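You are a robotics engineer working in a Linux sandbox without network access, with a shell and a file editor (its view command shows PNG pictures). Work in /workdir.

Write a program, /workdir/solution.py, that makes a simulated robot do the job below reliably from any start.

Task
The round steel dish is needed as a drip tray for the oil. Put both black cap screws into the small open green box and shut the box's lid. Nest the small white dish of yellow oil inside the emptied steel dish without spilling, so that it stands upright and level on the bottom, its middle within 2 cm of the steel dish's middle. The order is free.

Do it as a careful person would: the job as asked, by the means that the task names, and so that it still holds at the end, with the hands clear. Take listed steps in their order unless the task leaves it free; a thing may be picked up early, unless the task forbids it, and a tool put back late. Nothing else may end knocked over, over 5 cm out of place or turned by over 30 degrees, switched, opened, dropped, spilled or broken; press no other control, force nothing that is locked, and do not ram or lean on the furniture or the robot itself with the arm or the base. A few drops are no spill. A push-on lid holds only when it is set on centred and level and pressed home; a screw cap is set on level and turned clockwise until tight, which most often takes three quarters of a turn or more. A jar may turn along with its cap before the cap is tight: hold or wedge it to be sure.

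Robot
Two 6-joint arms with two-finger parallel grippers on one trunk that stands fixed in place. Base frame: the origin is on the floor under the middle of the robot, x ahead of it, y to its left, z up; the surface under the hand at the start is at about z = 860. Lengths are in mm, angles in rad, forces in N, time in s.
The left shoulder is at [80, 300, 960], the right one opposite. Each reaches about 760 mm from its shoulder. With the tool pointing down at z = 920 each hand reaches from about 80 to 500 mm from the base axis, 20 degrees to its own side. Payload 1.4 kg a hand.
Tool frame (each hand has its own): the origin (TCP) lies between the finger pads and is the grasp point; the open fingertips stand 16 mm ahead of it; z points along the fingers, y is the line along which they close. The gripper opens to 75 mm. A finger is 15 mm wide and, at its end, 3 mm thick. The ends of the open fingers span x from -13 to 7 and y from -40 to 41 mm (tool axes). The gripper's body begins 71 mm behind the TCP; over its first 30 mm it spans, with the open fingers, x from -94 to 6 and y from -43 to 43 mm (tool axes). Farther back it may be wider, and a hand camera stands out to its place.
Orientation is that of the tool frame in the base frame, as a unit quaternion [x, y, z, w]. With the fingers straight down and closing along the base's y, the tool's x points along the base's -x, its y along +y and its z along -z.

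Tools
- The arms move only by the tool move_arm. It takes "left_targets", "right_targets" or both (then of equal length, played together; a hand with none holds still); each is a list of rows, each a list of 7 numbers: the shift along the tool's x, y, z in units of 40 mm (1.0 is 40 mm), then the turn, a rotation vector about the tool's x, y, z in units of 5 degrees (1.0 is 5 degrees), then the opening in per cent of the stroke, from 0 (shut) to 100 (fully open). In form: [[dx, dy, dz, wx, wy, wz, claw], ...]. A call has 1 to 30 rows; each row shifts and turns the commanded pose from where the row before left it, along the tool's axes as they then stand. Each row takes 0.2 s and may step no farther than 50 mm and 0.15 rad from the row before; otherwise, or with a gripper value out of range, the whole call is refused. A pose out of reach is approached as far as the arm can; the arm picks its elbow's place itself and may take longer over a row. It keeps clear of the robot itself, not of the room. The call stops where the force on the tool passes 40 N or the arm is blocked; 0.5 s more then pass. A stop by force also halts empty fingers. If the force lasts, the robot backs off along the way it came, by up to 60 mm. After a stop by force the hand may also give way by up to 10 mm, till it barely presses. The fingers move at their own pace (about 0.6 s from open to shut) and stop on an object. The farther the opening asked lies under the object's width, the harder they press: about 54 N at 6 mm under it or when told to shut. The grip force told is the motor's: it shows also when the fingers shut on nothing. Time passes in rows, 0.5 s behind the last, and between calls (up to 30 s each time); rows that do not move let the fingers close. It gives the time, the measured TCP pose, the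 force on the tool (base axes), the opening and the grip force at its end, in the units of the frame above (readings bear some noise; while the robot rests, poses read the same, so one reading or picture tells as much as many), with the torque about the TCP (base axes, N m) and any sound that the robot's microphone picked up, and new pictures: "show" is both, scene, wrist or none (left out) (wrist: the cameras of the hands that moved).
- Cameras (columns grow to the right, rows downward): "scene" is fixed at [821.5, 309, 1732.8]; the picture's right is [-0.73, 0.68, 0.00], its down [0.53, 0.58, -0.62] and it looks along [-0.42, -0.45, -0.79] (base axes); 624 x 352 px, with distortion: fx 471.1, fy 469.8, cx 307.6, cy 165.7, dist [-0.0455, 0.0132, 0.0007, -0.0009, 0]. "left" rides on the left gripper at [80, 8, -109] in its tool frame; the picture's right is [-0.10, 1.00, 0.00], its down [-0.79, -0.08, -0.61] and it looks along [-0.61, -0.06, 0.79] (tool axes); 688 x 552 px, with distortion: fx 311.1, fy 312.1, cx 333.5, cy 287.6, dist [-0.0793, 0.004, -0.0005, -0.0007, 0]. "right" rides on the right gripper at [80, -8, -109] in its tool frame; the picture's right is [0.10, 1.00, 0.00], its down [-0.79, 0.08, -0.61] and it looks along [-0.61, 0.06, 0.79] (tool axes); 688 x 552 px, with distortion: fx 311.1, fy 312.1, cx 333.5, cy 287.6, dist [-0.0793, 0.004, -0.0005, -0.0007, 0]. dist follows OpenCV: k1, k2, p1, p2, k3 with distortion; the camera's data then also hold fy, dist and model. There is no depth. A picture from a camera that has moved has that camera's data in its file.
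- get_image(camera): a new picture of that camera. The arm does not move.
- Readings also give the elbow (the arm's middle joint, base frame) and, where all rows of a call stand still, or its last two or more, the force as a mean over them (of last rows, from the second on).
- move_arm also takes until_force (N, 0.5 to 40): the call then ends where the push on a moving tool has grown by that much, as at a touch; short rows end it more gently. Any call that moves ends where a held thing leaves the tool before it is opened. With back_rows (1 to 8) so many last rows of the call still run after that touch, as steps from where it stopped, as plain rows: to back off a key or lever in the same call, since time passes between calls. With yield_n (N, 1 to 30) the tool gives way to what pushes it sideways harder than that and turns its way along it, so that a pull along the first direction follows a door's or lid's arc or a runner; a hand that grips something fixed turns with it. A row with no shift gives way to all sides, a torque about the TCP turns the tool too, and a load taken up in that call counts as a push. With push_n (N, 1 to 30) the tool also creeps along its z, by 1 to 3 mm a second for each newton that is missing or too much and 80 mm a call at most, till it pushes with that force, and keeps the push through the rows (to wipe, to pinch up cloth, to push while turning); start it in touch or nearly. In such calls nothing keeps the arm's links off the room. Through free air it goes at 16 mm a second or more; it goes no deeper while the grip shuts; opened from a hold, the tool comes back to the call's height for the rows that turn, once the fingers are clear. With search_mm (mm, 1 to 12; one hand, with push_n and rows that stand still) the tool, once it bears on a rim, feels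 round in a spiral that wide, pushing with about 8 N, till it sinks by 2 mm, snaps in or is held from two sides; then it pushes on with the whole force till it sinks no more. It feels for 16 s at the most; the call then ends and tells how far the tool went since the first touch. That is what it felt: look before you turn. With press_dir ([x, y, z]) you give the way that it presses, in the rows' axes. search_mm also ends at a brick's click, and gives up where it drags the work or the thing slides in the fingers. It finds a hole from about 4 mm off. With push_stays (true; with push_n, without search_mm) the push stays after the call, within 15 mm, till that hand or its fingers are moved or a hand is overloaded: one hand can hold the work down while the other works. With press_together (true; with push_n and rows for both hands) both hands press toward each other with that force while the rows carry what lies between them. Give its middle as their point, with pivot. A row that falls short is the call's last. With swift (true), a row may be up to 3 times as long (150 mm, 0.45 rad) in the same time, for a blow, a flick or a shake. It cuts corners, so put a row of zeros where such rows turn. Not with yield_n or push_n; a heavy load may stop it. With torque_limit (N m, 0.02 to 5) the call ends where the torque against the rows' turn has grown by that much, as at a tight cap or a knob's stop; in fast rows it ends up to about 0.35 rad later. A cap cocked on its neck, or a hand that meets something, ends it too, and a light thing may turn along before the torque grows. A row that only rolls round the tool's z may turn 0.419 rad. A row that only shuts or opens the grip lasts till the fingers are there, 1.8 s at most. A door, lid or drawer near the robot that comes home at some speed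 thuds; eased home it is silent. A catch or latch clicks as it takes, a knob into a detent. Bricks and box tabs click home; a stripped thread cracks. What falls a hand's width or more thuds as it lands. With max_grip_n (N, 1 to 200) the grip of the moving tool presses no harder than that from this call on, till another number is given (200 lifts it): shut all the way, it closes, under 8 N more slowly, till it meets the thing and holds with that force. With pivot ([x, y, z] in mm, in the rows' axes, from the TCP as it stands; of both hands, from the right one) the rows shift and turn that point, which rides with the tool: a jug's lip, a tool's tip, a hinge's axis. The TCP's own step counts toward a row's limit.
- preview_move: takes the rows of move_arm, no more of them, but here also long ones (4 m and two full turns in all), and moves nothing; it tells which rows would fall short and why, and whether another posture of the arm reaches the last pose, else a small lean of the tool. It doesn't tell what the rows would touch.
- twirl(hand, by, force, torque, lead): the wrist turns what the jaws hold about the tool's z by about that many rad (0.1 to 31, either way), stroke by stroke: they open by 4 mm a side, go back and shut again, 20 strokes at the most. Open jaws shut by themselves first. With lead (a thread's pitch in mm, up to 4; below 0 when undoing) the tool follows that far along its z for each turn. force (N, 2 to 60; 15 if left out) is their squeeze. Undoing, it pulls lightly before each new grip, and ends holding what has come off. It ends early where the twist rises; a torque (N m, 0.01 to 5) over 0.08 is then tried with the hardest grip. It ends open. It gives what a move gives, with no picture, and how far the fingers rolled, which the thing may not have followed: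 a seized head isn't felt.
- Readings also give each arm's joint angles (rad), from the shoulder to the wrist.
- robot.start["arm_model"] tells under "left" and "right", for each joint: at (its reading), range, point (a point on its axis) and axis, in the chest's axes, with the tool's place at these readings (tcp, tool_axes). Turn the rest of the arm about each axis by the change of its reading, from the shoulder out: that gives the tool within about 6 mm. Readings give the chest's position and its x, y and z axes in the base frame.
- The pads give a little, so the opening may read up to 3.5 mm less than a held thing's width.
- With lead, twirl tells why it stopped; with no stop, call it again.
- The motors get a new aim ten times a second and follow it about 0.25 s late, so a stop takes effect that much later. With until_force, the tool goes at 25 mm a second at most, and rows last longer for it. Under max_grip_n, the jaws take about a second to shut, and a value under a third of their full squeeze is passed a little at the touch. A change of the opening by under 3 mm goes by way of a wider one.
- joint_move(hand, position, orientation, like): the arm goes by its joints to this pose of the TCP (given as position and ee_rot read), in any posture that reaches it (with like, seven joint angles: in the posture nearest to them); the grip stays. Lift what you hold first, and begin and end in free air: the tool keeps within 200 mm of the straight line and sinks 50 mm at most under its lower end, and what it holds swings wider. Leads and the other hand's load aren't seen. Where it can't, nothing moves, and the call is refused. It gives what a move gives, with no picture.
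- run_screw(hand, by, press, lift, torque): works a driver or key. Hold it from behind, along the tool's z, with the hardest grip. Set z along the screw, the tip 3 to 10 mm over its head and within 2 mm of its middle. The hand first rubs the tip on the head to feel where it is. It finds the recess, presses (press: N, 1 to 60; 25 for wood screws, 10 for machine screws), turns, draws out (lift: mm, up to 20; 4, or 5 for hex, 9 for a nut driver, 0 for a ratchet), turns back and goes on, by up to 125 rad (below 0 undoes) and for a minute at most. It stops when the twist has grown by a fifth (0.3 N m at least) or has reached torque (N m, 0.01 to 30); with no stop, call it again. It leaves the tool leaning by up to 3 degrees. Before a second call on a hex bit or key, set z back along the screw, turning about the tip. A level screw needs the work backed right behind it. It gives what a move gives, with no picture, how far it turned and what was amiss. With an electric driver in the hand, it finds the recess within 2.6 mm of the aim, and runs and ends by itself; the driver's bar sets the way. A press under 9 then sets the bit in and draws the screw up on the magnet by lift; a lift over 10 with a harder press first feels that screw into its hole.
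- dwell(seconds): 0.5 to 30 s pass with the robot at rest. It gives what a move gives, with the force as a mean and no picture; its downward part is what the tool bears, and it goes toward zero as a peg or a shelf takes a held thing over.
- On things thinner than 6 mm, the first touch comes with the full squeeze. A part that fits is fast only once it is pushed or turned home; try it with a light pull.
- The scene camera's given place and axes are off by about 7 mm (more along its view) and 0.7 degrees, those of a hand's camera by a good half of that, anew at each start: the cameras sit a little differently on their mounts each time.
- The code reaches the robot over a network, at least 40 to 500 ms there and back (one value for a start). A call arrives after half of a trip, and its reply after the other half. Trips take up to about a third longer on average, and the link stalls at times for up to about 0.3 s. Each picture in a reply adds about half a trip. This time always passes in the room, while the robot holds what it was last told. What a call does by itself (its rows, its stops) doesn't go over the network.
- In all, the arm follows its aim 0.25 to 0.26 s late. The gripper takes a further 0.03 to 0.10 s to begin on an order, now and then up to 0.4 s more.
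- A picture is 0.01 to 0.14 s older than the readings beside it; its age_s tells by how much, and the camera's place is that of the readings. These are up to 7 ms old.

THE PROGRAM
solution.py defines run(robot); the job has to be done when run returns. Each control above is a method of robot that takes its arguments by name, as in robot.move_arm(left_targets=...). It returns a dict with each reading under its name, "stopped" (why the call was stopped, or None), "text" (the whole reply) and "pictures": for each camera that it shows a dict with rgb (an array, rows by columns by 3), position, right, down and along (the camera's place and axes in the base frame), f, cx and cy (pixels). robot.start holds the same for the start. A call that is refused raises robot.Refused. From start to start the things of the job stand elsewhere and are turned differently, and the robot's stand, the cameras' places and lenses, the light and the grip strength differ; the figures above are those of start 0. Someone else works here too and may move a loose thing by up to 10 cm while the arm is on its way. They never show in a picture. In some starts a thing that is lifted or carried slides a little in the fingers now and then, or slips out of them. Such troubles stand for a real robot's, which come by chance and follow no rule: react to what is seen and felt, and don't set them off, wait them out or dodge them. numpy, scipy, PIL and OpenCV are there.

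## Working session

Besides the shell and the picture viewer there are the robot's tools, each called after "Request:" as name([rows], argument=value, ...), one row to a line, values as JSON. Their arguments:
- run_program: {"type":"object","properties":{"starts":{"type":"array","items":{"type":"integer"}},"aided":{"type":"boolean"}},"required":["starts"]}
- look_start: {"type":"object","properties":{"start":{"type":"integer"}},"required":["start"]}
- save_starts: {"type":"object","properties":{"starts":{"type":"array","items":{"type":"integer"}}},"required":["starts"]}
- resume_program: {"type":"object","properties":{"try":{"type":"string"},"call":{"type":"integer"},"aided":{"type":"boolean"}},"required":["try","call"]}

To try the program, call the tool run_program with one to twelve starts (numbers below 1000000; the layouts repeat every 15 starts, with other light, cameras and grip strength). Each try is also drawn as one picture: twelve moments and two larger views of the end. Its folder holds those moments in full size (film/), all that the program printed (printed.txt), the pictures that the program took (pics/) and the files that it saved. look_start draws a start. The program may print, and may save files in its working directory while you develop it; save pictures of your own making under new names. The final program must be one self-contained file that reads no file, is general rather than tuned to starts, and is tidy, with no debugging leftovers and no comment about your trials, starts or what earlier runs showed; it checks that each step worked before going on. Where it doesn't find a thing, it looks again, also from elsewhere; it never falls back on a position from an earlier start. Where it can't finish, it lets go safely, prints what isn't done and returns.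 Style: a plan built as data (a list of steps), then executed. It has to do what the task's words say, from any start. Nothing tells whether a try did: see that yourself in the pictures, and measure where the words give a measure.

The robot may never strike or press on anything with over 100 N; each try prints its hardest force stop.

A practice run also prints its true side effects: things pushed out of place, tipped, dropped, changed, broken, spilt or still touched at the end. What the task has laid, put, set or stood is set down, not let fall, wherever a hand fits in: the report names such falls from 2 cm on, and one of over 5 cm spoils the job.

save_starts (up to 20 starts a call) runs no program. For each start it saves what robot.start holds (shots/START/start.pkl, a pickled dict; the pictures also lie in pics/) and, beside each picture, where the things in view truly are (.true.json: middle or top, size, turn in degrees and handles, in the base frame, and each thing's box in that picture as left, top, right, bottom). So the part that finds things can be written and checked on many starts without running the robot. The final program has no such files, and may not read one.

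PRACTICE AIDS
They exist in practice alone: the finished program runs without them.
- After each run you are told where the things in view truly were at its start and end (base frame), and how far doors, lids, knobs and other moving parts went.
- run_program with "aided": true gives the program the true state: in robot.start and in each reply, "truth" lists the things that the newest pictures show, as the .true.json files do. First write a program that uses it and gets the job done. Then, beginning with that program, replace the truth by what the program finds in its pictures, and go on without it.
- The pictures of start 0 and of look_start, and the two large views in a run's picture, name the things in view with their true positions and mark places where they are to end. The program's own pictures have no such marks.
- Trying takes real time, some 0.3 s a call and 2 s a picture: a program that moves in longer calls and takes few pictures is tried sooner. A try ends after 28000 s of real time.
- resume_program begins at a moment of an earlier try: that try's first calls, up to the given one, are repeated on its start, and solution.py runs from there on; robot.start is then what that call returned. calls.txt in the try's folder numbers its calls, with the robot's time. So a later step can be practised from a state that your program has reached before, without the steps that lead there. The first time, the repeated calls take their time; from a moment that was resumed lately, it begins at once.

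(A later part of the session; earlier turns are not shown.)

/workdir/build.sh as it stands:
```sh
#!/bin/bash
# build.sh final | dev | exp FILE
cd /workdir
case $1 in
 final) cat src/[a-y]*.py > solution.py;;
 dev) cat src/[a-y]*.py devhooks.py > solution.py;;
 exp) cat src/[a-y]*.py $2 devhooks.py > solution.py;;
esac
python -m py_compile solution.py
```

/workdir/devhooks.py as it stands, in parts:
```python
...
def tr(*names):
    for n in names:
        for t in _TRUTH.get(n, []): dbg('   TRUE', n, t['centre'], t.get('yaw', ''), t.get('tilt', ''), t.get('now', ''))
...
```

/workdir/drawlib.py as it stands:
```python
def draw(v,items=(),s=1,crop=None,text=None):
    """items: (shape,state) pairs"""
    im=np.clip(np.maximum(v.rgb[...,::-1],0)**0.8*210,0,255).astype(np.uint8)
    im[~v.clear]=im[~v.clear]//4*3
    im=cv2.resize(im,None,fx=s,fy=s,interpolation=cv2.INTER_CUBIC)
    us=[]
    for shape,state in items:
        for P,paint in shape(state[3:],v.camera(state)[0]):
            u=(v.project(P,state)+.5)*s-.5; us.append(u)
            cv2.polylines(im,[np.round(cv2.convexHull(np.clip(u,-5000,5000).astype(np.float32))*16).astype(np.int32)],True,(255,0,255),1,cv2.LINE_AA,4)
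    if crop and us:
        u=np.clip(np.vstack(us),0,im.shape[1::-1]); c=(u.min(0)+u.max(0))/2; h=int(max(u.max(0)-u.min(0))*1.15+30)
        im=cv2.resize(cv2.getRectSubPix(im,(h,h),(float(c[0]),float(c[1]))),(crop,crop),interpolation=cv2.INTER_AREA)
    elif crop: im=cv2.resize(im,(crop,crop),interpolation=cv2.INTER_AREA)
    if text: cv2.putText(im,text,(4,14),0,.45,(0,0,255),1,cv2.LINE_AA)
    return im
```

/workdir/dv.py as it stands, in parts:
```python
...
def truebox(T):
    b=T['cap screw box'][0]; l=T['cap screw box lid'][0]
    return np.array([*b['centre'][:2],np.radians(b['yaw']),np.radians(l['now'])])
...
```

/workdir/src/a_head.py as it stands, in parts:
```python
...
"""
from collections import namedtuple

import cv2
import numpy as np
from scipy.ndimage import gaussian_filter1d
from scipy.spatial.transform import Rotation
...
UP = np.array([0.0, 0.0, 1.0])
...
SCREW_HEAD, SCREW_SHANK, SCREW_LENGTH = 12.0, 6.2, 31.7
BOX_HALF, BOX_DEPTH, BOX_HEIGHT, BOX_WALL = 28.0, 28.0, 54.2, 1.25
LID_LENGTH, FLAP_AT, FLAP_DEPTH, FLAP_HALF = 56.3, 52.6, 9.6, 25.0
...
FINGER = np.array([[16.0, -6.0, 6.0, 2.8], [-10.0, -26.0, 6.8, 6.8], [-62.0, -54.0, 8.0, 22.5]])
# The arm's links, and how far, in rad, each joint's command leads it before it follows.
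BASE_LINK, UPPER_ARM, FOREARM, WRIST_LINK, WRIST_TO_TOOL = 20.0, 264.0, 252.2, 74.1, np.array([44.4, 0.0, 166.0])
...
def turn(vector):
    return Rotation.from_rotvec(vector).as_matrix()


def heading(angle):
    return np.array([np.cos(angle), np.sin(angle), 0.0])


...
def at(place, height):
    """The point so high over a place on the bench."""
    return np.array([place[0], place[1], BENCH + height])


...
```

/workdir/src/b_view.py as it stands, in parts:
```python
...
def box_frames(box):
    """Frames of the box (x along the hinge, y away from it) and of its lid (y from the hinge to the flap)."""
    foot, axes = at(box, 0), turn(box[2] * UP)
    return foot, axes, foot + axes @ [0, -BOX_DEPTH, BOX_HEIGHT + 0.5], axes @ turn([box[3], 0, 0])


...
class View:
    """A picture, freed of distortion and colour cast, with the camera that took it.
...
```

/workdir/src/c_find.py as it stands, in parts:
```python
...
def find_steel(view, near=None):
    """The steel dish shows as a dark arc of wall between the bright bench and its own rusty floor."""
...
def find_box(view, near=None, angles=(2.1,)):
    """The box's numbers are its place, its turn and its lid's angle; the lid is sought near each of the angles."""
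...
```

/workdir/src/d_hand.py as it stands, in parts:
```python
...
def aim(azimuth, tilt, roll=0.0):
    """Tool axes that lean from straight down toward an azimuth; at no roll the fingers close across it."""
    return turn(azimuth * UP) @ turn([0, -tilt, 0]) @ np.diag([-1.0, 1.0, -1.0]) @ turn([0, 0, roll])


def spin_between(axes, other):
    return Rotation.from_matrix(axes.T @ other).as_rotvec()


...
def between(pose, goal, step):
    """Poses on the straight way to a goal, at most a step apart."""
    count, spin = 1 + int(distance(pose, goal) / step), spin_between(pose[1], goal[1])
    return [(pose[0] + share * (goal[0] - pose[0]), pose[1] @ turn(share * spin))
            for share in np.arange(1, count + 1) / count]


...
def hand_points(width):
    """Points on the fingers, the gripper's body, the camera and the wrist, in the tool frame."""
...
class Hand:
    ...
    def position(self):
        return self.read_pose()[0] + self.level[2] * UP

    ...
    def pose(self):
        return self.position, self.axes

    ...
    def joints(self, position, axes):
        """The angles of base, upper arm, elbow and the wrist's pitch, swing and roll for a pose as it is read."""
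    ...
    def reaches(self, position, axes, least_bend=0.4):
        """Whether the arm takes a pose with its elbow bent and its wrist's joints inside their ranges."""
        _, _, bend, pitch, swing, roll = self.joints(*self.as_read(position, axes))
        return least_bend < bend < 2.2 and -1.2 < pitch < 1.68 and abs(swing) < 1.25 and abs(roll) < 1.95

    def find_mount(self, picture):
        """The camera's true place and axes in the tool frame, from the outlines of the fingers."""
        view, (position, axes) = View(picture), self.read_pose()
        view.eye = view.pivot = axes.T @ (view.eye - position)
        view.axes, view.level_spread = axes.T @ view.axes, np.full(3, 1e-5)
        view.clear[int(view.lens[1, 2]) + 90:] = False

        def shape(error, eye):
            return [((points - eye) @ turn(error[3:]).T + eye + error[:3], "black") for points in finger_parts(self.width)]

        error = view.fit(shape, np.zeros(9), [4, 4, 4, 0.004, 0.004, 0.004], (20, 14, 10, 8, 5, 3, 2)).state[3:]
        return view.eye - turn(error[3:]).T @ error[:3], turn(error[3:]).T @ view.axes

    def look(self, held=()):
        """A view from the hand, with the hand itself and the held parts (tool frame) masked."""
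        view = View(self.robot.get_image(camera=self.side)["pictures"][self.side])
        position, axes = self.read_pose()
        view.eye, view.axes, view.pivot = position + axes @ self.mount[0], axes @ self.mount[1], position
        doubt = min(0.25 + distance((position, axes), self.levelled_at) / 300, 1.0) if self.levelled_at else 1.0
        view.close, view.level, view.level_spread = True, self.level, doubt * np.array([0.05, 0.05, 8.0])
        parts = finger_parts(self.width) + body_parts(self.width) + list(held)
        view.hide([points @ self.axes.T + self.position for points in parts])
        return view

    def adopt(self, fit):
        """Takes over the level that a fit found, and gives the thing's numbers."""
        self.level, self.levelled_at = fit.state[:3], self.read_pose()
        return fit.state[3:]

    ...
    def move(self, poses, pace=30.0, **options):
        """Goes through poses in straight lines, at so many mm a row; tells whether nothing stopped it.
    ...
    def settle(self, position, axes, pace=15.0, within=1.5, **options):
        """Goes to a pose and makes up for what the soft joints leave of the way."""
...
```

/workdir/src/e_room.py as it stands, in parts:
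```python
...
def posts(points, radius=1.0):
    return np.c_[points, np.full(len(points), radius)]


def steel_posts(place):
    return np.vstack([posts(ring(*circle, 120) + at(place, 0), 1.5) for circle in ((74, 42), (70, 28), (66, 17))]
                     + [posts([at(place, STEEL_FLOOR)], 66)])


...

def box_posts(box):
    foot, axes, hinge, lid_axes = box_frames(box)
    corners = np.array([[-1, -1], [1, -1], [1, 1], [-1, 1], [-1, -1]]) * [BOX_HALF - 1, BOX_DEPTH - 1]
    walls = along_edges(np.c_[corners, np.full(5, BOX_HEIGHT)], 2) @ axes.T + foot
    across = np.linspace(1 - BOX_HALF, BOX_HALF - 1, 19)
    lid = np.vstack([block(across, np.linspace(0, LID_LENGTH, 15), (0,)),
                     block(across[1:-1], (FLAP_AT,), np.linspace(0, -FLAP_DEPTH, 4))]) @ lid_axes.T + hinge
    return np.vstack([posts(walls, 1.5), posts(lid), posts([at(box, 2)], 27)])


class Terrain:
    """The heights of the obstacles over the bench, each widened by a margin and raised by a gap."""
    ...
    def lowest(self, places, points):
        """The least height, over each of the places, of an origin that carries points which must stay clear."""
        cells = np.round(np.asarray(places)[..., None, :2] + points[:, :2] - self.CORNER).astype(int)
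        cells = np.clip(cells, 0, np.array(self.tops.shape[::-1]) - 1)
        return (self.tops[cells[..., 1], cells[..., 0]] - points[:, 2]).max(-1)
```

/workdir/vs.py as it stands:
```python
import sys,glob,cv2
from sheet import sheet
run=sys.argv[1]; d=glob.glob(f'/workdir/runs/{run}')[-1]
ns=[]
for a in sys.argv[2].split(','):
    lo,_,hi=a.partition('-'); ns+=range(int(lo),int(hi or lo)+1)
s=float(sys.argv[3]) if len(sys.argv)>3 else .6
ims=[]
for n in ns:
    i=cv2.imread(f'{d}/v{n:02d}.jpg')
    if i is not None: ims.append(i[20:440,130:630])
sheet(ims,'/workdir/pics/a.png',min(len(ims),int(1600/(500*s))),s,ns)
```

```bash
cd /workdir && python - <<'EOF'
s=open('src/d_hand.py').read()
s=s.replace('''        view = View(self.robot.get_image(camera=self.side)["pictures"][self.side])
''','''        self.reading = self.robot.get_image(camera=self.side)
        view = View(self.reading["pictures"][self.side])
''')
s=s.replace('''    def find_mount(self''','''    def leaned(self, position, axes):
        """The pose with the tool leaned outward as far as it takes to reach it."""
        outward = np.cross(heading(self.azimuth(position)), UP)
        choices = (turn(lean * outward) @ axes for lean in np.arange(0, 1.2, 0.04))
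        return position, next((choice for choice in choices if self.reaches(position, choice)), axes)

    def find_mount(self''')
open('src/d_hand.py','w').write(s)
s=open('src/e_room.py').read()
s=s.replace('''def box_posts(box):
    foot, axes, hinge, lid_axes = box_frames(box)
''','''def wall_posts(box):
    foot, axes, _, _ = box_frames(box)
''').replace('''    across = np.linspace(1 - BOX_HALF''','''    return np.vstack([posts(walls, 1.0), posts([at(box, BOX_FLOOR)], 27)])


def lid_posts(box):
    _, _, hinge, lid_axes = box_frames(box)
    across = np.linspace(1 - BOX_HALF''').replace("return np.vstack([posts(walls, 1.5), posts(lid), posts([at(box, 2)], 27)])","return posts(lid)")
open('src/e_room.py','w').write(s)
s=open('src/a_head.py').read()
s=s.replace("BOX_HALF, BOX_DEPTH, BOX_HEIGHT, BOX_WALL = 28.0, 28.0, 54.2, 1.25","BOX_HALF, BOX_DEPTH, BOX_HEIGHT, BOX_WALL, BOX_FLOOR = 28.0, 28.0, 54.2, 1.25, 2.0")
open('src/a_head.py','w').write(s)
EOF
cat > src/f_ways.py <<'EOF'


# ---------------------------------------------------------------- choosing how to touch the things

def tool_choices(hand, position, swings, rolls, least_tilt=0.15, more=(0.0,)):
    """Tool axes for each swing off the arm's own direction and each roll, tilted as little as reaches a position."""
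    for swing, roll in product(swings, rolls):
        azimuth = hand.azimuth(position) + swing
        tilts = (tilt for tilt in np.arange(least_tilt, 1.35, 0.05) if hand.reaches(position, aim(azimuth, tilt, roll)))
        for least in islice(tilts, 1):
            yield from (aim(azimuth, least + extra, roll) for extra in more)


def over_lid(points, spots):
    """How far over each spot of the lid an origin stands when the points it carries touch the lid, in its axes."""
    places = spots[..., None, :] + points[:, :2] - [0, LID_LENGTH / 2]
    over = np.all(abs(places) < [BOX_HALF, LID_LENGTH / 2], -1)
    return np.where(over, 0.5 - points[:, 2], -999.0).max(-1)


def lid_stroke(hand, box, angles, terrain):
    """Poses in which the shut fingers bring the lid to each of the angles, led by two that come in behind it."""
    _, _, hinge, _ = box_frames(box)
    lids = [box_frames([*box[:3], angle])[3] for angle in angles]
    spots = np.stack(np.meshgrid(np.arange(-30, 31, 5.0), np.arange(20, 61, 5.0), indexing="ij"), -1)
    points = hand_points(0) - FINGERTIP
    middle = hinge + lids[0] @ [0, 42, 10]
    options = []
    for axes in tool_choices(hand, middle, np.linspace(-1.2, 1.2, 9), np.linspace(-1.6, 1.6, 5), more=(0, 0.15, 0.3)):
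        heights = np.array([over_lid(points @ axes.T @ lid, spots) for lid in lids])
        slope = (maximum_filter(heights, (1, 3, 3)) - minimum_filter(heights, (1, 3, 3))).max(0) / 10
        costs = np.hypot(1, slope) * 45 / np.minimum(spots[..., 1], 45) + abs(spots[..., 0]) / 100
        costs += 0.1 * np.linalg.norm(spin_between(axes, aim(hand.azimuth(middle), 0.3)))
        for index in np.argsort(costs[1:-1, 1:-1], None)[:6]:
            i, j = np.add(np.unravel_index(index, costs[1:-1, 1:-1].shape), 1)
            if -10 < heights[:, i, j].min() and heights[:, i, j].max() < 45:
                options.append((costs[i, j], axes, spots[i, j], heights[:, i, j]))
    for cost, axes, spot, heights in sorted(options, key=lambda option: option[0]):
        tips = [hinge + lid @ [*spot, height] for lid, height in zip(lids, heights)]
        behind = tips[0] + 14 * lids[0][:, 2]
        course = [(tip - axes @ FINGERTIP, axes) for tip in [behind - 45 * axes[:, 2], behind] + tips]
        if all(hand.reaches(*pose) and terrain.clears(pose, hand_points(0)) for pose in course):
            dbg('stroke', cost, spot, heights, np.degrees(hand.joints(*course[2])), np.degrees(np.arccos(-axes[2, 2])))
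            return course
    return None
EOF
python - <<'EOF'
s=open('/workdir/src/a_head.py').read()
s=s.replace("from collections import namedtuple\n","from collections import namedtuple\nfrom itertools import islice, product\n").replace("import gaussian_filter1d","import gaussian_filter1d, maximum_filter, minimum_filter")
s=s.replace("# The arm's links","FINGERTIP = np.array([0.0, 0.0, 16.0])\n# The arm's links")
open('/workdir/src/a_head.py','w').write(s)
s=open('/workdir/src/e_room.py').read()
s+='''
    def clears(self, pose, points):
        return pose[0][2] >= self.lowest(pose[0], points @ pose[1].T)
'''
open('/workdir/src/e_room.py','w').write(s)
EOF
cat > t16.py <<'EOF'
from dv import *
import types
def dbg(*a): print(*a)
def truth_of(k):
    T={}
    for t in json.load(open(glob.glob(f'shots/{k}/pics/*scene*.true.json')[0]))['things'] if isinstance(json.load(open(glob.glob(f'shots/{k}/pics/*scene*.true.json')[0])),dict) else json.load(open(glob.glob(f'shots/{k}/pics/*scene*.true.json')[0])):
        if 'centre' in t: T.setdefault(t['name'],[]).append(t)
    return T
if __name__=='__main__':
  st=pickle.load(open('shots/0/start.pkl','rb'))
  h=Hand(types.SimpleNamespace(start=st),'right')
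  for k in range(15):
    T=truth_of(k); box=truebox(T); t=time.time()
    ter=Terrain([wall_posts(box),steel_posts(T['steel parts dish'][0]['centre'])],8,8)
    print(k,end=' '); c=lid_stroke(h,box,np.radians([120,105,90,75,60]),ter); 
    if c is None: print('NONE')
  print(time.time()-t)
EOF
python t16.py
```

```text
0 Traceback (most recent call last):
  File "/workdir/t16.py", line 15, in <module>
    print(k,end=' '); c=lid_stroke(h,box,np.radians([120,105,90,75,60]),ter);
                        ~~~~~~~~~~^^^^^^^^^^^^^^^^^^^^^^^^^^^^^^^^^^^^^^^^^^
  File "/workdir/src/f_ways.py", line 43, in lid_stroke
    dbg('stroke', cost, spot, heights, np.degrees(hand.joints(*course[2])), np.degrees(np.arccos(-axes[2, 2])))
    ^^^
NameError: name 'dbg' is not defined
```

```bash
cd /workdir && echo "def dbg(*a): print(*a)" >> dv.py && python t16.py
```

```text
0 stroke 1.097550857528827 [ 0. 45.] [5.24 3.7  3.39 2.89 2.23] [-18.9   51.71  49.45  77.41  28.12  31.03] 31.512678732195273
1 stroke 1.1395487377161373 [ 0. 50.] [4.88 4.03 3.81 3.36 2.72] [ 19.    70.49  74.95  67.21 -18.45 -47.98] 25.78310078088705
2 stroke 1.1929906511942148 [-5. 45.] [11.7  11.59 10.72  9.16  7.01] [-25.19  32.56  43.02  20.79  65.03  17.02] 77.34930234266115
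3 stroke 1.5393177145426722 [-20.  45.] [15.15 13.59 11.52 10.99  9.74] [-14.44  37.68  47.14  45.46  60.06  40.69] 65.89014644004467
4 stroke 2.066945798309123 [20. 50.] [17.39 19.11 19.55 18.69 14.15] [ 25.63  21.73  34.72  -6.8  -49.01 -41.16] 85.9436692696235
5 stroke 1.088030271604425 [ 0. 45.] [6.63 4.19 3.31 2.78 2.9 ] [ 18.88  53.47  50.8   73.27 -32.44  10.88] 37.242256683503484
6 stroke 1.0968752624402733 [ 0. 50.] [4.59 5.11 5.8  6.13 6.08] [ 22.58  40.01  47.09  25.96 -41.46 -22.55] 65.89014644004467
7 stroke 1.1068976197578553 [ 0. 45.] [9.42 6.02 5.38 5.57 5.42] [  5.13  52.28  50.33  71.26 -35.16  10.91] 40.10704565915763
8 stroke 1.0687446555446958 [ 0. 45.] [5.95 4.07 3.   2.74 2.92] [-12.87  56.37  60.97  49.41  30.56  10.85] 45.836623610465864
9 stroke 1.0794629023695428 [ 0. 45.] [7.42 5.17 3.98 2.56 0.99] [-4.22 57.8  71.02 19.48 -0.01  0.  ] 57.29577951308234
10 stroke 1.2940004495898338 [ 0. 45.] [18.82 17.47 13.64 10.21  7.07] [-25.05  42.8   53.43  35.93  60.07   3.37] 68.75493541569881
11 stroke 1.0756987443872796 [ 0. 45.] [5.62 3.78 2.81 3.14 3.28] [ 26.07  52.46  52.86  65.62 -40.31   9.65] 45.83662361046585
12 stroke 1.238797492675142 [ 0. 45.] [13.92 10.39  7.07  6.83  6.68] [ 36.85  46.32  48.44  66.53 -41.58 -32.17] 45.836623610465864
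13 stroke 1.0842493022986066 [ 0. 45.] [4.01 4.46 5.09 5.4  5.39] [ 18.84  35.3   29.52  62.51 -49.74   3.47] 57.29577951308234
14 stroke 1.153576979426219 [ 0. 45.] [6.06 3.34 3.13 2.75 2.21] [-9.93 66.6  71.22 62.   11.19 67.49] 25.783100780887036
1.148937702178955
```

```bash
cd /workdir && cat > e4.py <<'EOF'
def travel(hand, goal, obstacles, held=np.zeros((0, 3)), pace=35, lean=True):
    points = np.vstack([hand_points(hand.opening), held])
    terrain = Terrain(obstacles, 20, 20)
    start = hand.pose
    top = max(terrain.lowest(p, points @ a.T) for p, a in between(start, goal, 12))
    a, b = (np.r_[p[:2], max(p[2], top)] for p in (start[0], goal[0]))
    way = between(start, (a, start[1]), 40) + between((a, start[1]), (b, goal[1]), 60) + between((b, goal[1]), goal, 40)[:-1]
    return hand.move([hand.leaned(*p) if lean else p for p in way] + [goal], pace)
def viewpose(hand, place, height):
    az = hand.azimuth(place)
    return hand.leaned(at(place, height) - 45 * heading(az), aim(az, .4))
def run(robot):
    v = View(robot.start['pictures']['scene'])
    steel = find_steel(v).state[3:]; box = find_box(v).state[3:]
    h = Hand(robot, 'right'); h.opening = 40
    h.move([h.leaned(h.position + 120 * UP, h.axes)], 40)
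    obst = lambda: [steel_posts(steel), wall_posts(box), lid_posts(box)]
    travel(h, viewpose(h, box, 160), obst())
    box = h.adopt(find_box(h.look(), box)); tr('cap screw box', 'cap screw box lid')
    h.opening = 0
    A = np.array([box[3], *np.radians([105, 90, 75, 60, 45, 30, 20, 10, 0])])
    c = lid_stroke(h, box, A[:5], Terrain([steel_posts(steel), wall_posts(box)], 10, 12))
    travel(h, c[0], obst())
    f = find_box(h.look(), box)
    if f: box = h.adopt(f)
    c = lid_stroke(h, box, A[:5], Terrain([steel_posts(steel), wall_posts(box)], 10, 12))
    h.settle(*c[0]); h.move(c[1:2], 12)
    for a, p in zip(A, c[2:]):
        h.move([p], 5); find_box(h.look(), box, (a,)); dbg('angle', np.degrees(a), h.position - p[0]); tr('cap screw box', 'cap screw box lid')
    h.move([(h.position + 20 * box_frames([*box[:3], A[4]])[3][:, 2], h.axes)], 10)
    robot.dwell(seconds=3); h.look(); tr('cap screw box', 'cap screw box lid')
    R = h.axes; _, _, hinge, _ = box_frames(box); pts = hand_points(0) - FINGERTIP
    for a in list(A[4:]) + [-.1, -.2]:
        lid = box_frames([*box[:3], a])[3]
        p = hinge + lid @ [0, 42, over_lid(pts @ R.T @ lid, np.array([0, 42.]))] - R @ FINGERTIP
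        h.move([(p, R)], 4); h.look(); dbg('angle', np.degrees(a), h.position - p); tr('cap screw box', 'cap screw box lid')
    h.move([(h.position + 40 * UP, R)], 10); robot.dwell(seconds=3); h.look(); tr('cap screw box', 'cap screw box lid')
EOF
./build.sh exp e4.py
```

```text
(no output)
```

Request:
run_program(starts=[8], aided=true)

```text
start 8: the program crashed; ended at 6 s after 3 calls; force stops 0; side effects: none; picture: runs/009_start8/film.png
truly, at the start (base frame, mm): cap screw middle [580.0, -25.0, 890.0], turned -90.0 degrees; cap screw box top [610.0, -268.0, 862.0], turned -27.0 degrees; cap screw middle [580.0, -75.0, 890.0], turned -90.0 degrees; cap screw box lid middle [591.0, -307.0, 941.0], turned to 120.0 degrees (shut 0.0, open 150.0); dish of linseed oil middle [457.0, 117.0, 875.0], turned 173.0 degrees; parts dish top [580.0, -50.0, 874.0], turned -90.0 degrees; cap screw box middle [610.0, -268.0, 887.0], turned -27.0 degrees; steel parts dish middle [580.0, -50.0, 881.0], turned -90.0 degrees; lock washer box lid middle [753.0, 199.0, 903.0], turned to -0.0 degrees (shut 0.0, open 150.0); button middle [756.0, -400.0, 884.0], slid to -0.0 (shut 0.0, open 2.0); lock washer box middle [755.0, 199.0, 881.0], turned -100.0 degrees; wood moisture meter middle [775.0, -400.0, 872.0], turned -90.0 degrees; taper plug box middle [793.0, 94.0, 887.0], turned -91.0 degrees; taper plug box lid middle [795.0, 94.0, 914.0], turned to -0.0 degrees (shut 0.0, open 150.0)
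truly, at the end (base frame, mm): cap screw middle [580.0, -25.0, 890.0], turned -90.0 degrees; cap screw box top [610.0, -268.0, 862.0], turned -27.0 degrees; cap screw middle [580.0, -75.0, 890.0], turned -90.0 degrees; cap screw box lid middle [591.0, -307.0, 941.0], turned to 120.0 degrees (shut 0.0, open 150.0); dish of linseed oil middle [457.0, 117.0, 875.0], turned 173.0 degrees; parts dish top [580.0, -50.0, 874.0], turned -90.0 degrees; cap screw box middle [610.0, -268.0, 887.0], turned -27.0 degrees; steel parts dish middle [580.0, -50.0, 881.0], turned -90.0 degrees; button middle [756.0, -400.0, 884.0], slid to -0.0 (shut 0.0, open 2.0); wood moisture meter middle [775.0, -400.0, 872.0], turned -90.0 degrees; lock washer box lid middle [753.0, 199.0, 903.0], turned to -0.0 degrees (shut 0.0, open 150.0); lock washer box middle [755.0, 199.0, 881.0], turned -100.0 degrees; sanding block middle [930.0, -385.0, 875.0], turned -10.0 degrees; parts scale tare button middle [739.0, -615.0, 879.0], slid to -0.0 (shut 0.0, open 2.0); parts scale middle [825.0, -560.0, 869.0], turned -90.0 degrees; taper plug box lid middle [795.0, 94.0, 914.0], turned to -0.0 degrees (shut 0.0, open 150.0)
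truly, parts that move: cap screw box lid turns from 0 (shut) to 150 (open) degrees: 120 at the start, 120 to 120 on the way, 120 at the end; lock washer box lid turns from 0 (shut) to 150 (open) degrees: -0 at the start, -0 to -0 on the way, -0 at the end; button slides from 0 (shut) to 2 (open) mm: -0 at the start, -0 to -0 on the way, -0 at the end; taper plug box lid turns from 0 (shut) to 150 (open) degrees: -0 at the start, -0 to -0 on the way, -0 at the end; parts scale tare button slides from 0 (shut) to 2 (open) mm: -0 at the start, -0 to -0 on the way, -0 at the end
Traceback (most recent call last):
  File "solution.py", line 857, in run
    try: _run(_Robot(robot))
         ~~~~^^^^^^^^^^^^^^^
  File "solution.py", line 782, in run
    box = h.adopt(find_box(h.look(), box)); tr('cap screw box', 'cap screw box lid')
                           ~~~~~~^^
  File "solution.py", line 832, in _look2
    v = _look(self, *a, **k); _N[0] += 1; v.number = _N[0]
  File "solution.py", line 605, in look
    position, axes = self.read_pose()
                     ~~~~~~~~~~~~~~^^
  File "solution.py", line 532, in read_pose
    return (np.array(self.reading[self.side + "_position"], float),
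                     ~~~~~~~~~~~~^^^^^^^^^^^^^^^^^^^^^^^^^
KeyError: 'right_position'
```

```bash
cd /workdir && cut -c1-150 runs/009*/dbg.txt; python vs.py '009*' 1-18 .53
```

```text
  v0 find_steel lv [0. 0.] 0.0 n [576.  -47.4] [] m0.47/127
  v0 find_box lv [-0.  0.] 0.0 n [ 606.3 -267.9] [335.4 140.2] m0.87/89
#1 t2.5 r 5r 125.7mm -> [ 396.1 -303.  1006. ] F [ 2.6 -0.5 -1.9] w 40.1 
#2 t5.3 r 10r 172.9mm -> [ 563.  -268.8 1017.1] F [-7.4 -1.1 -3.4] w 40.1 
Traceback (most recent call last):
  File "solution.py", line 857, in run
    try: _run(_Robot(robot))
         ~~~~^^^^^^^^^^^^^^^
  File "solution.py", line 782, in run
    box = h.adopt(find_box(h.look(), box)); tr('cap screw box', 'cap screw box lid')
                           ~~~~~~^^
  File "solution.py", line 832, in _look2
    v = _look(self, *a, **k); _N[0] += 1; v.number = _N[0]
  File "solution.py", line 605, in look
    position, axes = self.read_pose()
                     ~~~~~~~~~~~~~~^^
  File "solution.py", line 532, in read_pose
    return (np.array(self.reading[self.side + "_position"], float),
                     ~~~~~~~~~~~~^^^^^^^^^^^^^^^^^^^^^^^^^
KeyError: 'right_position'
[ WARN:0@0.012] global loadsave.cpp:275 findDecoder imread_('/workdir/runs/009_start8/v01.jpg'): can't open/read file: check file path/integrity
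[ WARN:0@0.012] global loadsave.cpp:275 findDecoder imread_('/workdir/runs/009_start8/v02.jpg'): can't open/read file: check file path/integrity
[ WARN:0@0.012] global loadsave.cpp:275 findDecoder imread_('/workdir/runs/009_start8/v03.jpg'): can't open/read file: check file path/integrity
[ WARN:0@0.012] global loadsave.cpp:275 findDecoder imread_('/workdir/runs/009_start8/v04.jpg'): can't open/read file: check file path/integrity
[ WARN:0@0.012] global loadsave.cpp:275 findDecoder imread_('/workdir/runs/009_start8/v05.jpg'): can't open/read file: check file path/integrity
[ WARN:0@0.012] global loadsave.cpp:275 findDecoder imread_('/workdir/runs/009_start8/v06.jpg'): can't open/read file: check file path/integrity
[ WARN:0@0.012] global loadsave.cpp:275 findDecoder imread_('/workdir/runs/009_start8/v07.jpg'): can't open/read file: check file path/integrity
[ WARN:0@0.012] global loadsave.cpp:275 findDecoder imread_('/workdir/runs/009_start8/v08.jpg'): can't open/read file: check file path/integrity
[ WARN:0@0.012] global loadsave.cpp:275 findDecoder imread_('/workdir/runs/009_start8/v09.jpg'): can't open/read file: check file path/integrity
[ WARN:0@0.012] global loadsave.cpp:275 findDecoder imread_('/workdir/runs/009_start8/v10.jpg'): can't open/read file: check file path/integrity
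[ WARN:0@0.013] global loadsave.cpp:275 findDecoder imread_('/workdir/runs/009_start8/v11.jpg'): can't open/read file: check file path/integrity
[ WARN:0@0.013] global loadsave.cpp:275 findDecoder imread_('/workdir/runs/009_start8/v12.jpg'): can't open/read file: check file path/integrity
[ WARN:0@0.013] global loadsave.cpp:275 findDecoder imread_('/workdir/runs/009_start8/v13.jpg'): can't open/read file: check file path/integrity
[ WARN:0@0.013] global loadsave.cpp:275 findDecoder imread_('/workdir/runs/009_start8/v14.jpg'): can't open/read file: check file path/integrity
[ WARN:0@0.013] global loadsave.cpp:275 findDecoder imread_('/workdir/runs/009_start8/v15.jpg'): can't open/read file: check file path/integrity
[ WARN:0@0.013] global loadsave.cpp:275 findDecoder imread_('/workdir/runs/009_start8/v16.jpg'): can't open/read file: check file path/integrity
[ WARN:0@0.013] global loadsave.cpp:275 findDecoder imread_('/workdir/runs/009_start8/v17.jpg'): can't open/read file: check file path/integrity
[ WARN:0@0.013] global loadsave.cpp:275 findDecoder imread_('/workdir/runs/009_start8/v18.jpg'): can't open/read file: check file path/integrity
Traceback (most recent call last):
  File "/workdir/vs.py", line 12, in <module>
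    sheet(ims,'/workdir/pics/a.png',min(len(ims),int(1600/(500*s))),s,ns)
    ~~~~~^^^^^^^^^^^^^^^^^^^^^^^^^^^^^^^^^^^^^^^^^^^^^^^^^^^^^^^^^^^^^^^^
  File "/workdir/sheet.py", line 5, in sheet
    h=max(i.shape[0] for i in ims); w=max(i.shape[1] for i in ims)
ValueError: max() iterable argument is empty
```

View /workdir/pics/a.png

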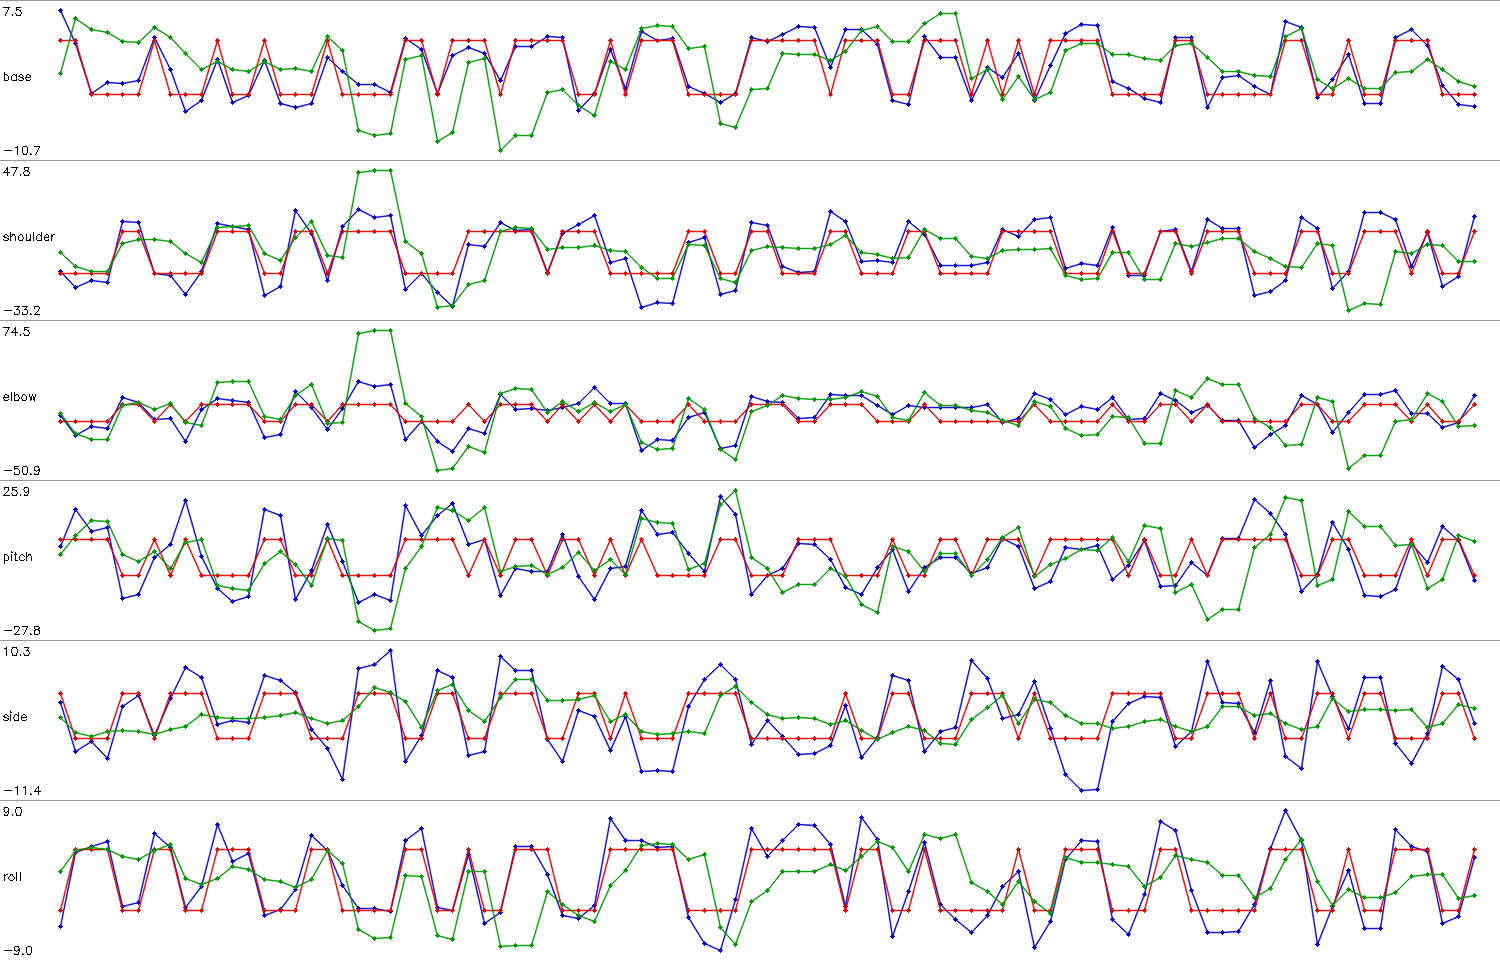

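```bash
cd /workdir && python - <<'EOF'
s=open('src/d_hand.py').read()
s=s.replace('''        self.reading = self.robot.get_image(camera=self.side)
        view = View(self.reading["pictures"][self.side])
''','''        view = View(self.robot.get_image(camera=self.side)["pictures"][self.side])
''')
open('src/d_hand.py','w').write(s)
s=open('vs.py').read().replace("i=cv2.imread(f'{d}/v{n:02d}.jpg')","i=cv2.imread(f'{d}/v{n:02d}.jpg') if glob.glob(f'{d}/v{n:02d}.jpg') else None")
open('vs.py','w').write(s)
EOF
./build.sh exp e4.py
```

```text
(no output)
```

Request:
run_program(starts=[8], aided=true)

```text
start 8: the program ran to its end; ended at 64 s after 39 calls; force stops 0; side effects: screw box tipped; screw box was pushed out of place; picture: runs/010_start8/film.png
truly, at the start (base frame, mm): cap screw middle [580.0, -25.0, 890.0], turned -90.0 degrees; cap screw box top [610.0, -268.0, 862.0], turned -27.0 degrees; cap screw middle [580.0, -75.0, 890.0], turned -90.0 degrees; cap screw box lid middle [591.0, -307.0, 941.0], turned to 120.0 degrees (shut 0.0, open 150.0); dish of linseed oil middle [457.0, 117.0, 875.0], turned 173.0 degrees; parts dish top [580.0, -50.0, 874.0], turned -90.0 degrees; cap screw box middle [610.0, -268.0, 887.0], turned -27.0 degrees; steel parts dish middle [580.0, -50.0, 881.0], turned -90.0 degrees; lock washer box lid middle [753.0, 199.0, 903.0], turned to -0.0 degrees (shut 0.0, open 150.0); button middle [756.0, -400.0, 884.0], slid to -0.0 (shut 0.0, open 2.0); lock washer box middle [755.0, 199.0, 881.0], turned -100.0 degrees; wood moisture meter middle [775.0, -400.0, 872.0], turned -90.0 degrees; taper plug box middle [793.0, 94.0, 887.0], turned -91.0 degrees; taper plug box lid middle [795.0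, 94.0, 914.0], turned to -0.0 degrees (shut 0.0, open 150.0)
truly, at the end (base frame, mm): cap screw middle [580.0, -25.0, 890.0], turned -90.0 degrees; cap screw box top [623.0, -242.0, 888.0], turned -24.0 degrees; cap screw middle [580.0, -75.0, 890.0], turned -90.0 degrees; cap screw box lid middle [656.0, -170.0, 929.0], turned to 115.4 degrees (shut 0.0, open 150.0); dish of linseed oil middle [457.0, 117.0, 875.0], turned 173.0 degrees; parts dish top [580.0, -50.0, 874.0], turned -90.0 degrees; cap screw box middle [633.0, -220.0, 888.0], turned -24.0 degrees; button middle [756.0, -400.0, 884.0], slid to -0.0 (shut 0.0, open 2.0); steel parts dish middle [580.0, -50.0, 881.0], turned -90.0 degrees; wood moisture meter middle [775.0, -400.0, 872.0], turned -90.0 degrees; sanding block middle [930.0, -385.0, 875.0], turned -10.0 degrees; lock washer box lid middle [753.0, 199.0, 903.0], turned to -0.0 degrees (shut 0.0, open 150.0); lock washer box middle [755.0, 199.0, 881.0], turned -100.0 degrees; parts scale middle [825.0, -560.0, 869.0], turned -90.0 degrees; parts scale tare button middle [739.0, -615.0, 879.0], slid to -0.0 (shut 0.0, open 2.0); taper plug box lid middle [795.0, 94.0, 914.0], turned to -0.0 degrees (shut 0.0, open 150.0)
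truly, parts that move: cap screw box lid turns from 0 (shut) to 150 (open) degrees: 120 at the start, 115.4 to 120 on the way, 115.4 at the end; lock washer box lid turns from 0 (shut) to 150 (open) degrees: -0 at the start, -0 to -0 on the way, -0 at the end; button slides from 0 (shut) to 2 (open) mm: -0 at the start, -0 to -0 on the way, -0 at the end; taper plug box lid turns from 0 (shut) to 150 (open) degrees: -0 at the start, -0 to -0 on the way, -0 at the end; parts scale tare button slides from 0 (shut) to 2 (open) mm: -0 at the start, -0 to -0 on the way, -0 at the end
```

```bash
cd /workdir && cut -c1-150 runs/010*/dbg.txt; python vs.py '010*' 1-18 .53
```

```text
  v0 find_steel lv [0. 0.] 0.0 n [576.  -47.4] [] m0.47/127
  v0 find_box lv [-0.  0.] 0.0 n [ 606.3 -267.9] [335.4 140.2] m0.87/89
#1 t2.7 r 5r 125.7mm -> [ 395.7 -303.8 1006. ] F [-2.  -0.2 -3.8] w 40.1 
#2 t5.5 r 10r 173.5mm -> [ 565.5 -267.8 1014.3] F [-5.4 -0.5 -2.2] w 40.1 
  v1 find_box lv [-2.2 -1.3] 4.2 n [ 612.7 -269.4] [333.3 119.5] m0.95/284
   TRUE cap screw box [610.0, -268.0, 887.0] -27.0 0 
   TRUE cap screw box lid [591.0, -307.0, 941.0]   120.0
stroke 1.0731680268453208 [ 0. 45.] [5.5 3.9 2.8 2.9 3.1] [-13.5  57.3  64.1  44.7  32.5  11.8] 48.70141258611998
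#4 t11.6 r 12r 109.2mm -> [ 540.8 -356.7  985.3] F [2.  0.6 1. ] w 0.0 
  v2 find_box lv [-2.4 -1.7] 1.4 n [ 614.7 -268.6] [333.9 119.3] m0.99/214
stroke 1.0730349548292828 [ 0. 45.] [5.4 3.9 2.7 2.9 3.1] [-13.4  56.7  63.2  45.   32.5  11.9] 48.70141258611998
#6 t14.9 r 2r 10.9mm -> [ 545.9 -352.2  983.1] F [-4.2  0.6  1. ] w 0.0 
#7 t16.7 r 5r 45.1mm -> [ 574.8 -335.2  953.3] F [-10.9   4.4  -2.3] w 0.0 
#8 t18.4 r 4r 13.3mm -> [ 579.4 -323.6  959.1] F [-5.2  0.8 -2.6] w 0.0 
  v3 find_box lv [-2.4 -1.8] 1.1 n [ 613.8 -266.4] [334.3 119. ] m0.99/216
angle 119.50888863994635 [-0.9  0.7 -1.2]
   TRUE cap screw box [610.0, -268.0, 887.0] -27.0 0 
   TRUE cap screw box lid [591.0, -307.0, 941.0]   120.0
#10 t20.7 r 3r 13.4mm -> [ 585.8 -313.1  968.1] F [-2.1 -0.4 -0.1] w 0.0 
  v4 find_box lv [-2.1 -2.2] 0.3 n [ 618.5 -262.3] [336.   93.9] m0.52/219
angle 105.00000000000001 [0.4 0.9 1.8]
   TRUE cap screw box [612.0, -265.0, 890.0] -26.0 6 
   TRUE cap screw box lid [595.0, -298.0, 948.0]   119.7
#12 t24.3 r 4r 12.8mm -> [ 590.3 -303.7  969.2] F [-10.5   1.9  -3.1] w 0.0 
  v5 find_box NONE
angle 90.0 [-0.7 -1.1  0.4]
   TRUE cap screw box [613.0, -263.0, 892.0] -26.0 11 
   TRUE cap screw box lid [599.0, -291.0, 953.0]   118.9
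#14 t28.2 r 3r 13.0mm -> [ 595.8 -292.2  967.2] F [-4.6  1.  -0.6] w 0.0 
  v6 find_box NONE
angle 75.0 [-0.3  0.  -0.9]
   TRUE cap screw box [615.0, -260.0, 894.0] -25.0 16 
   TRUE cap screw box lid [604.0, -283.0, 958.0]   117.9
#16 t32.6 r 3r 11.5mm -> [ 602.1 -283.8  964.4] F [-4.5  0.4 -0.2] w 0.0 
  v7 find_box NONE
angle 59.99999999999999 [ 1.2 -1.4  0. ]
   TRUE cap screw box [616.0, -257.0, 896.0] -25.0 22 
   TRUE cap screw box lid [608.0, -274.0, 962.0]   117.5
#18 t36.2 r 4r 29.9mm -> [ 593.7 -298.8  971. ] F [-0.3  1.1 -2.6] w 0.0 
   TRUE cap screw box [614.0, -261.0, 893.0] -25.0 14 
   TRUE cap screw box lid [602.0, -286.0, 956.0]   117.2
#21 t42.7 r 6r 32.0mm -> [ 600.4 -282.9  964.5] F [-2.  -0.5  1.2] w 0.0 
angle 59.99999999999999 [0.1 0.8 2.6]
   TRUE cap screw box [616.0, -257.0, 895.0] -25.0 21 
   TRUE cap screw box lid [608.0, -274.0, 961.0]   116.0
#23 t44.9 r 4r 12.1mm -> [ 605.3 -274.9  955. ] F [-2.1 -0.3  1.6] w 0.0 
angle 45.0 [ 1.   0.5 -0.8]
   TRUE cap screw box [618.0, -254.0, 897.0] -24.0 26 
   TRUE cap screw box lid [612.0, -265.0, 964.0]   115.8
#25 t46.9 r 3r 9.5mm -> [ 608.3 -269.7  950.7] F [ 4.4 -1.6  2.1] w 0.0 
angle 29.999999999999996 [ 0.8 -0.7  2.8]
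   TRUE cap screw box [619.0, -251.0, 898.0] -24.0 31 
   TRUE cap screw box lid [616.0, -257.0, 966.0]   115.7
#27 t48.8 r 3r 9.4mm -> [ 609.4 -267.5  943.8] F [-4.9 -0.9  1.9] w 0.0 
angle 20.0 [ 0.4 -1.6  1.7]
   TRUE cap screw box [620.0, -248.0, 898.0] -24.0 36 
   TRUE cap screw box lid [620.0, -249.0, 967.0]   115.8
#29 t50.8 r 3r 8.9mm -> [ 609.8 -264.   938.8] F [-1.7 -1.5  1.7] w 0.0 
angle 10.0 [-0.3 -0.3  3. ]
   TRUE cap screw box [622.0, -244.0, 899.0] -24.0 43 
   TRUE cap screw box lid [625.0, -237.0, 967.0]   115.8
#31 t52.7 r 3r 9.9mm -> [ 612.7 -260.6  932.2] F [-0.6 -0.1  3.2] w 0.0 
angle 0.0 [2.  1.8 3.2]
   TRUE cap screw box [633.0, -219.0, 888.0] -24.0 90 
   TRUE cap screw box lid [656.0, -169.0, 929.0]   115.4
#33 t54.9 r 3r 9.1mm -> [ 606.8 -264.6  913.1] F [-8.1  1.8 -0.2] w 0.0 
angle -5.729577951308233 [ -4.1  -2.5 -11.9]
   TRUE cap screw box [633.0, -220.0, 888.0] -24.0 90 
   TRUE cap screw box lid [656.0, -170.0, 929.0]   115.4
#35 t57.2 r 4r 28.2mm -> [ 613.4 -259.9  925. ] F [ 8.7 -2.7 -1. ] w 0.0 
angle -11.459155902616466 [2.6 2.3 4.1]
   TRUE cap screw box [633.0, -220.0, 888.0] -24.0 90 
   TRUE cap screw box lid [656.0, -170.0, 929.0]   115.4
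#37 t59.9 r 6r 38.2mm -> [ 611.1 -259.8  962.9] F [ 1.6 -0.9 -1.9] w 0.0 
   TRUE cap screw box [633.0, -220.0, 888.0] -24.0 90 
   TRUE cap screw box lid [656.0, -170.0, 929.0]   115.4
```

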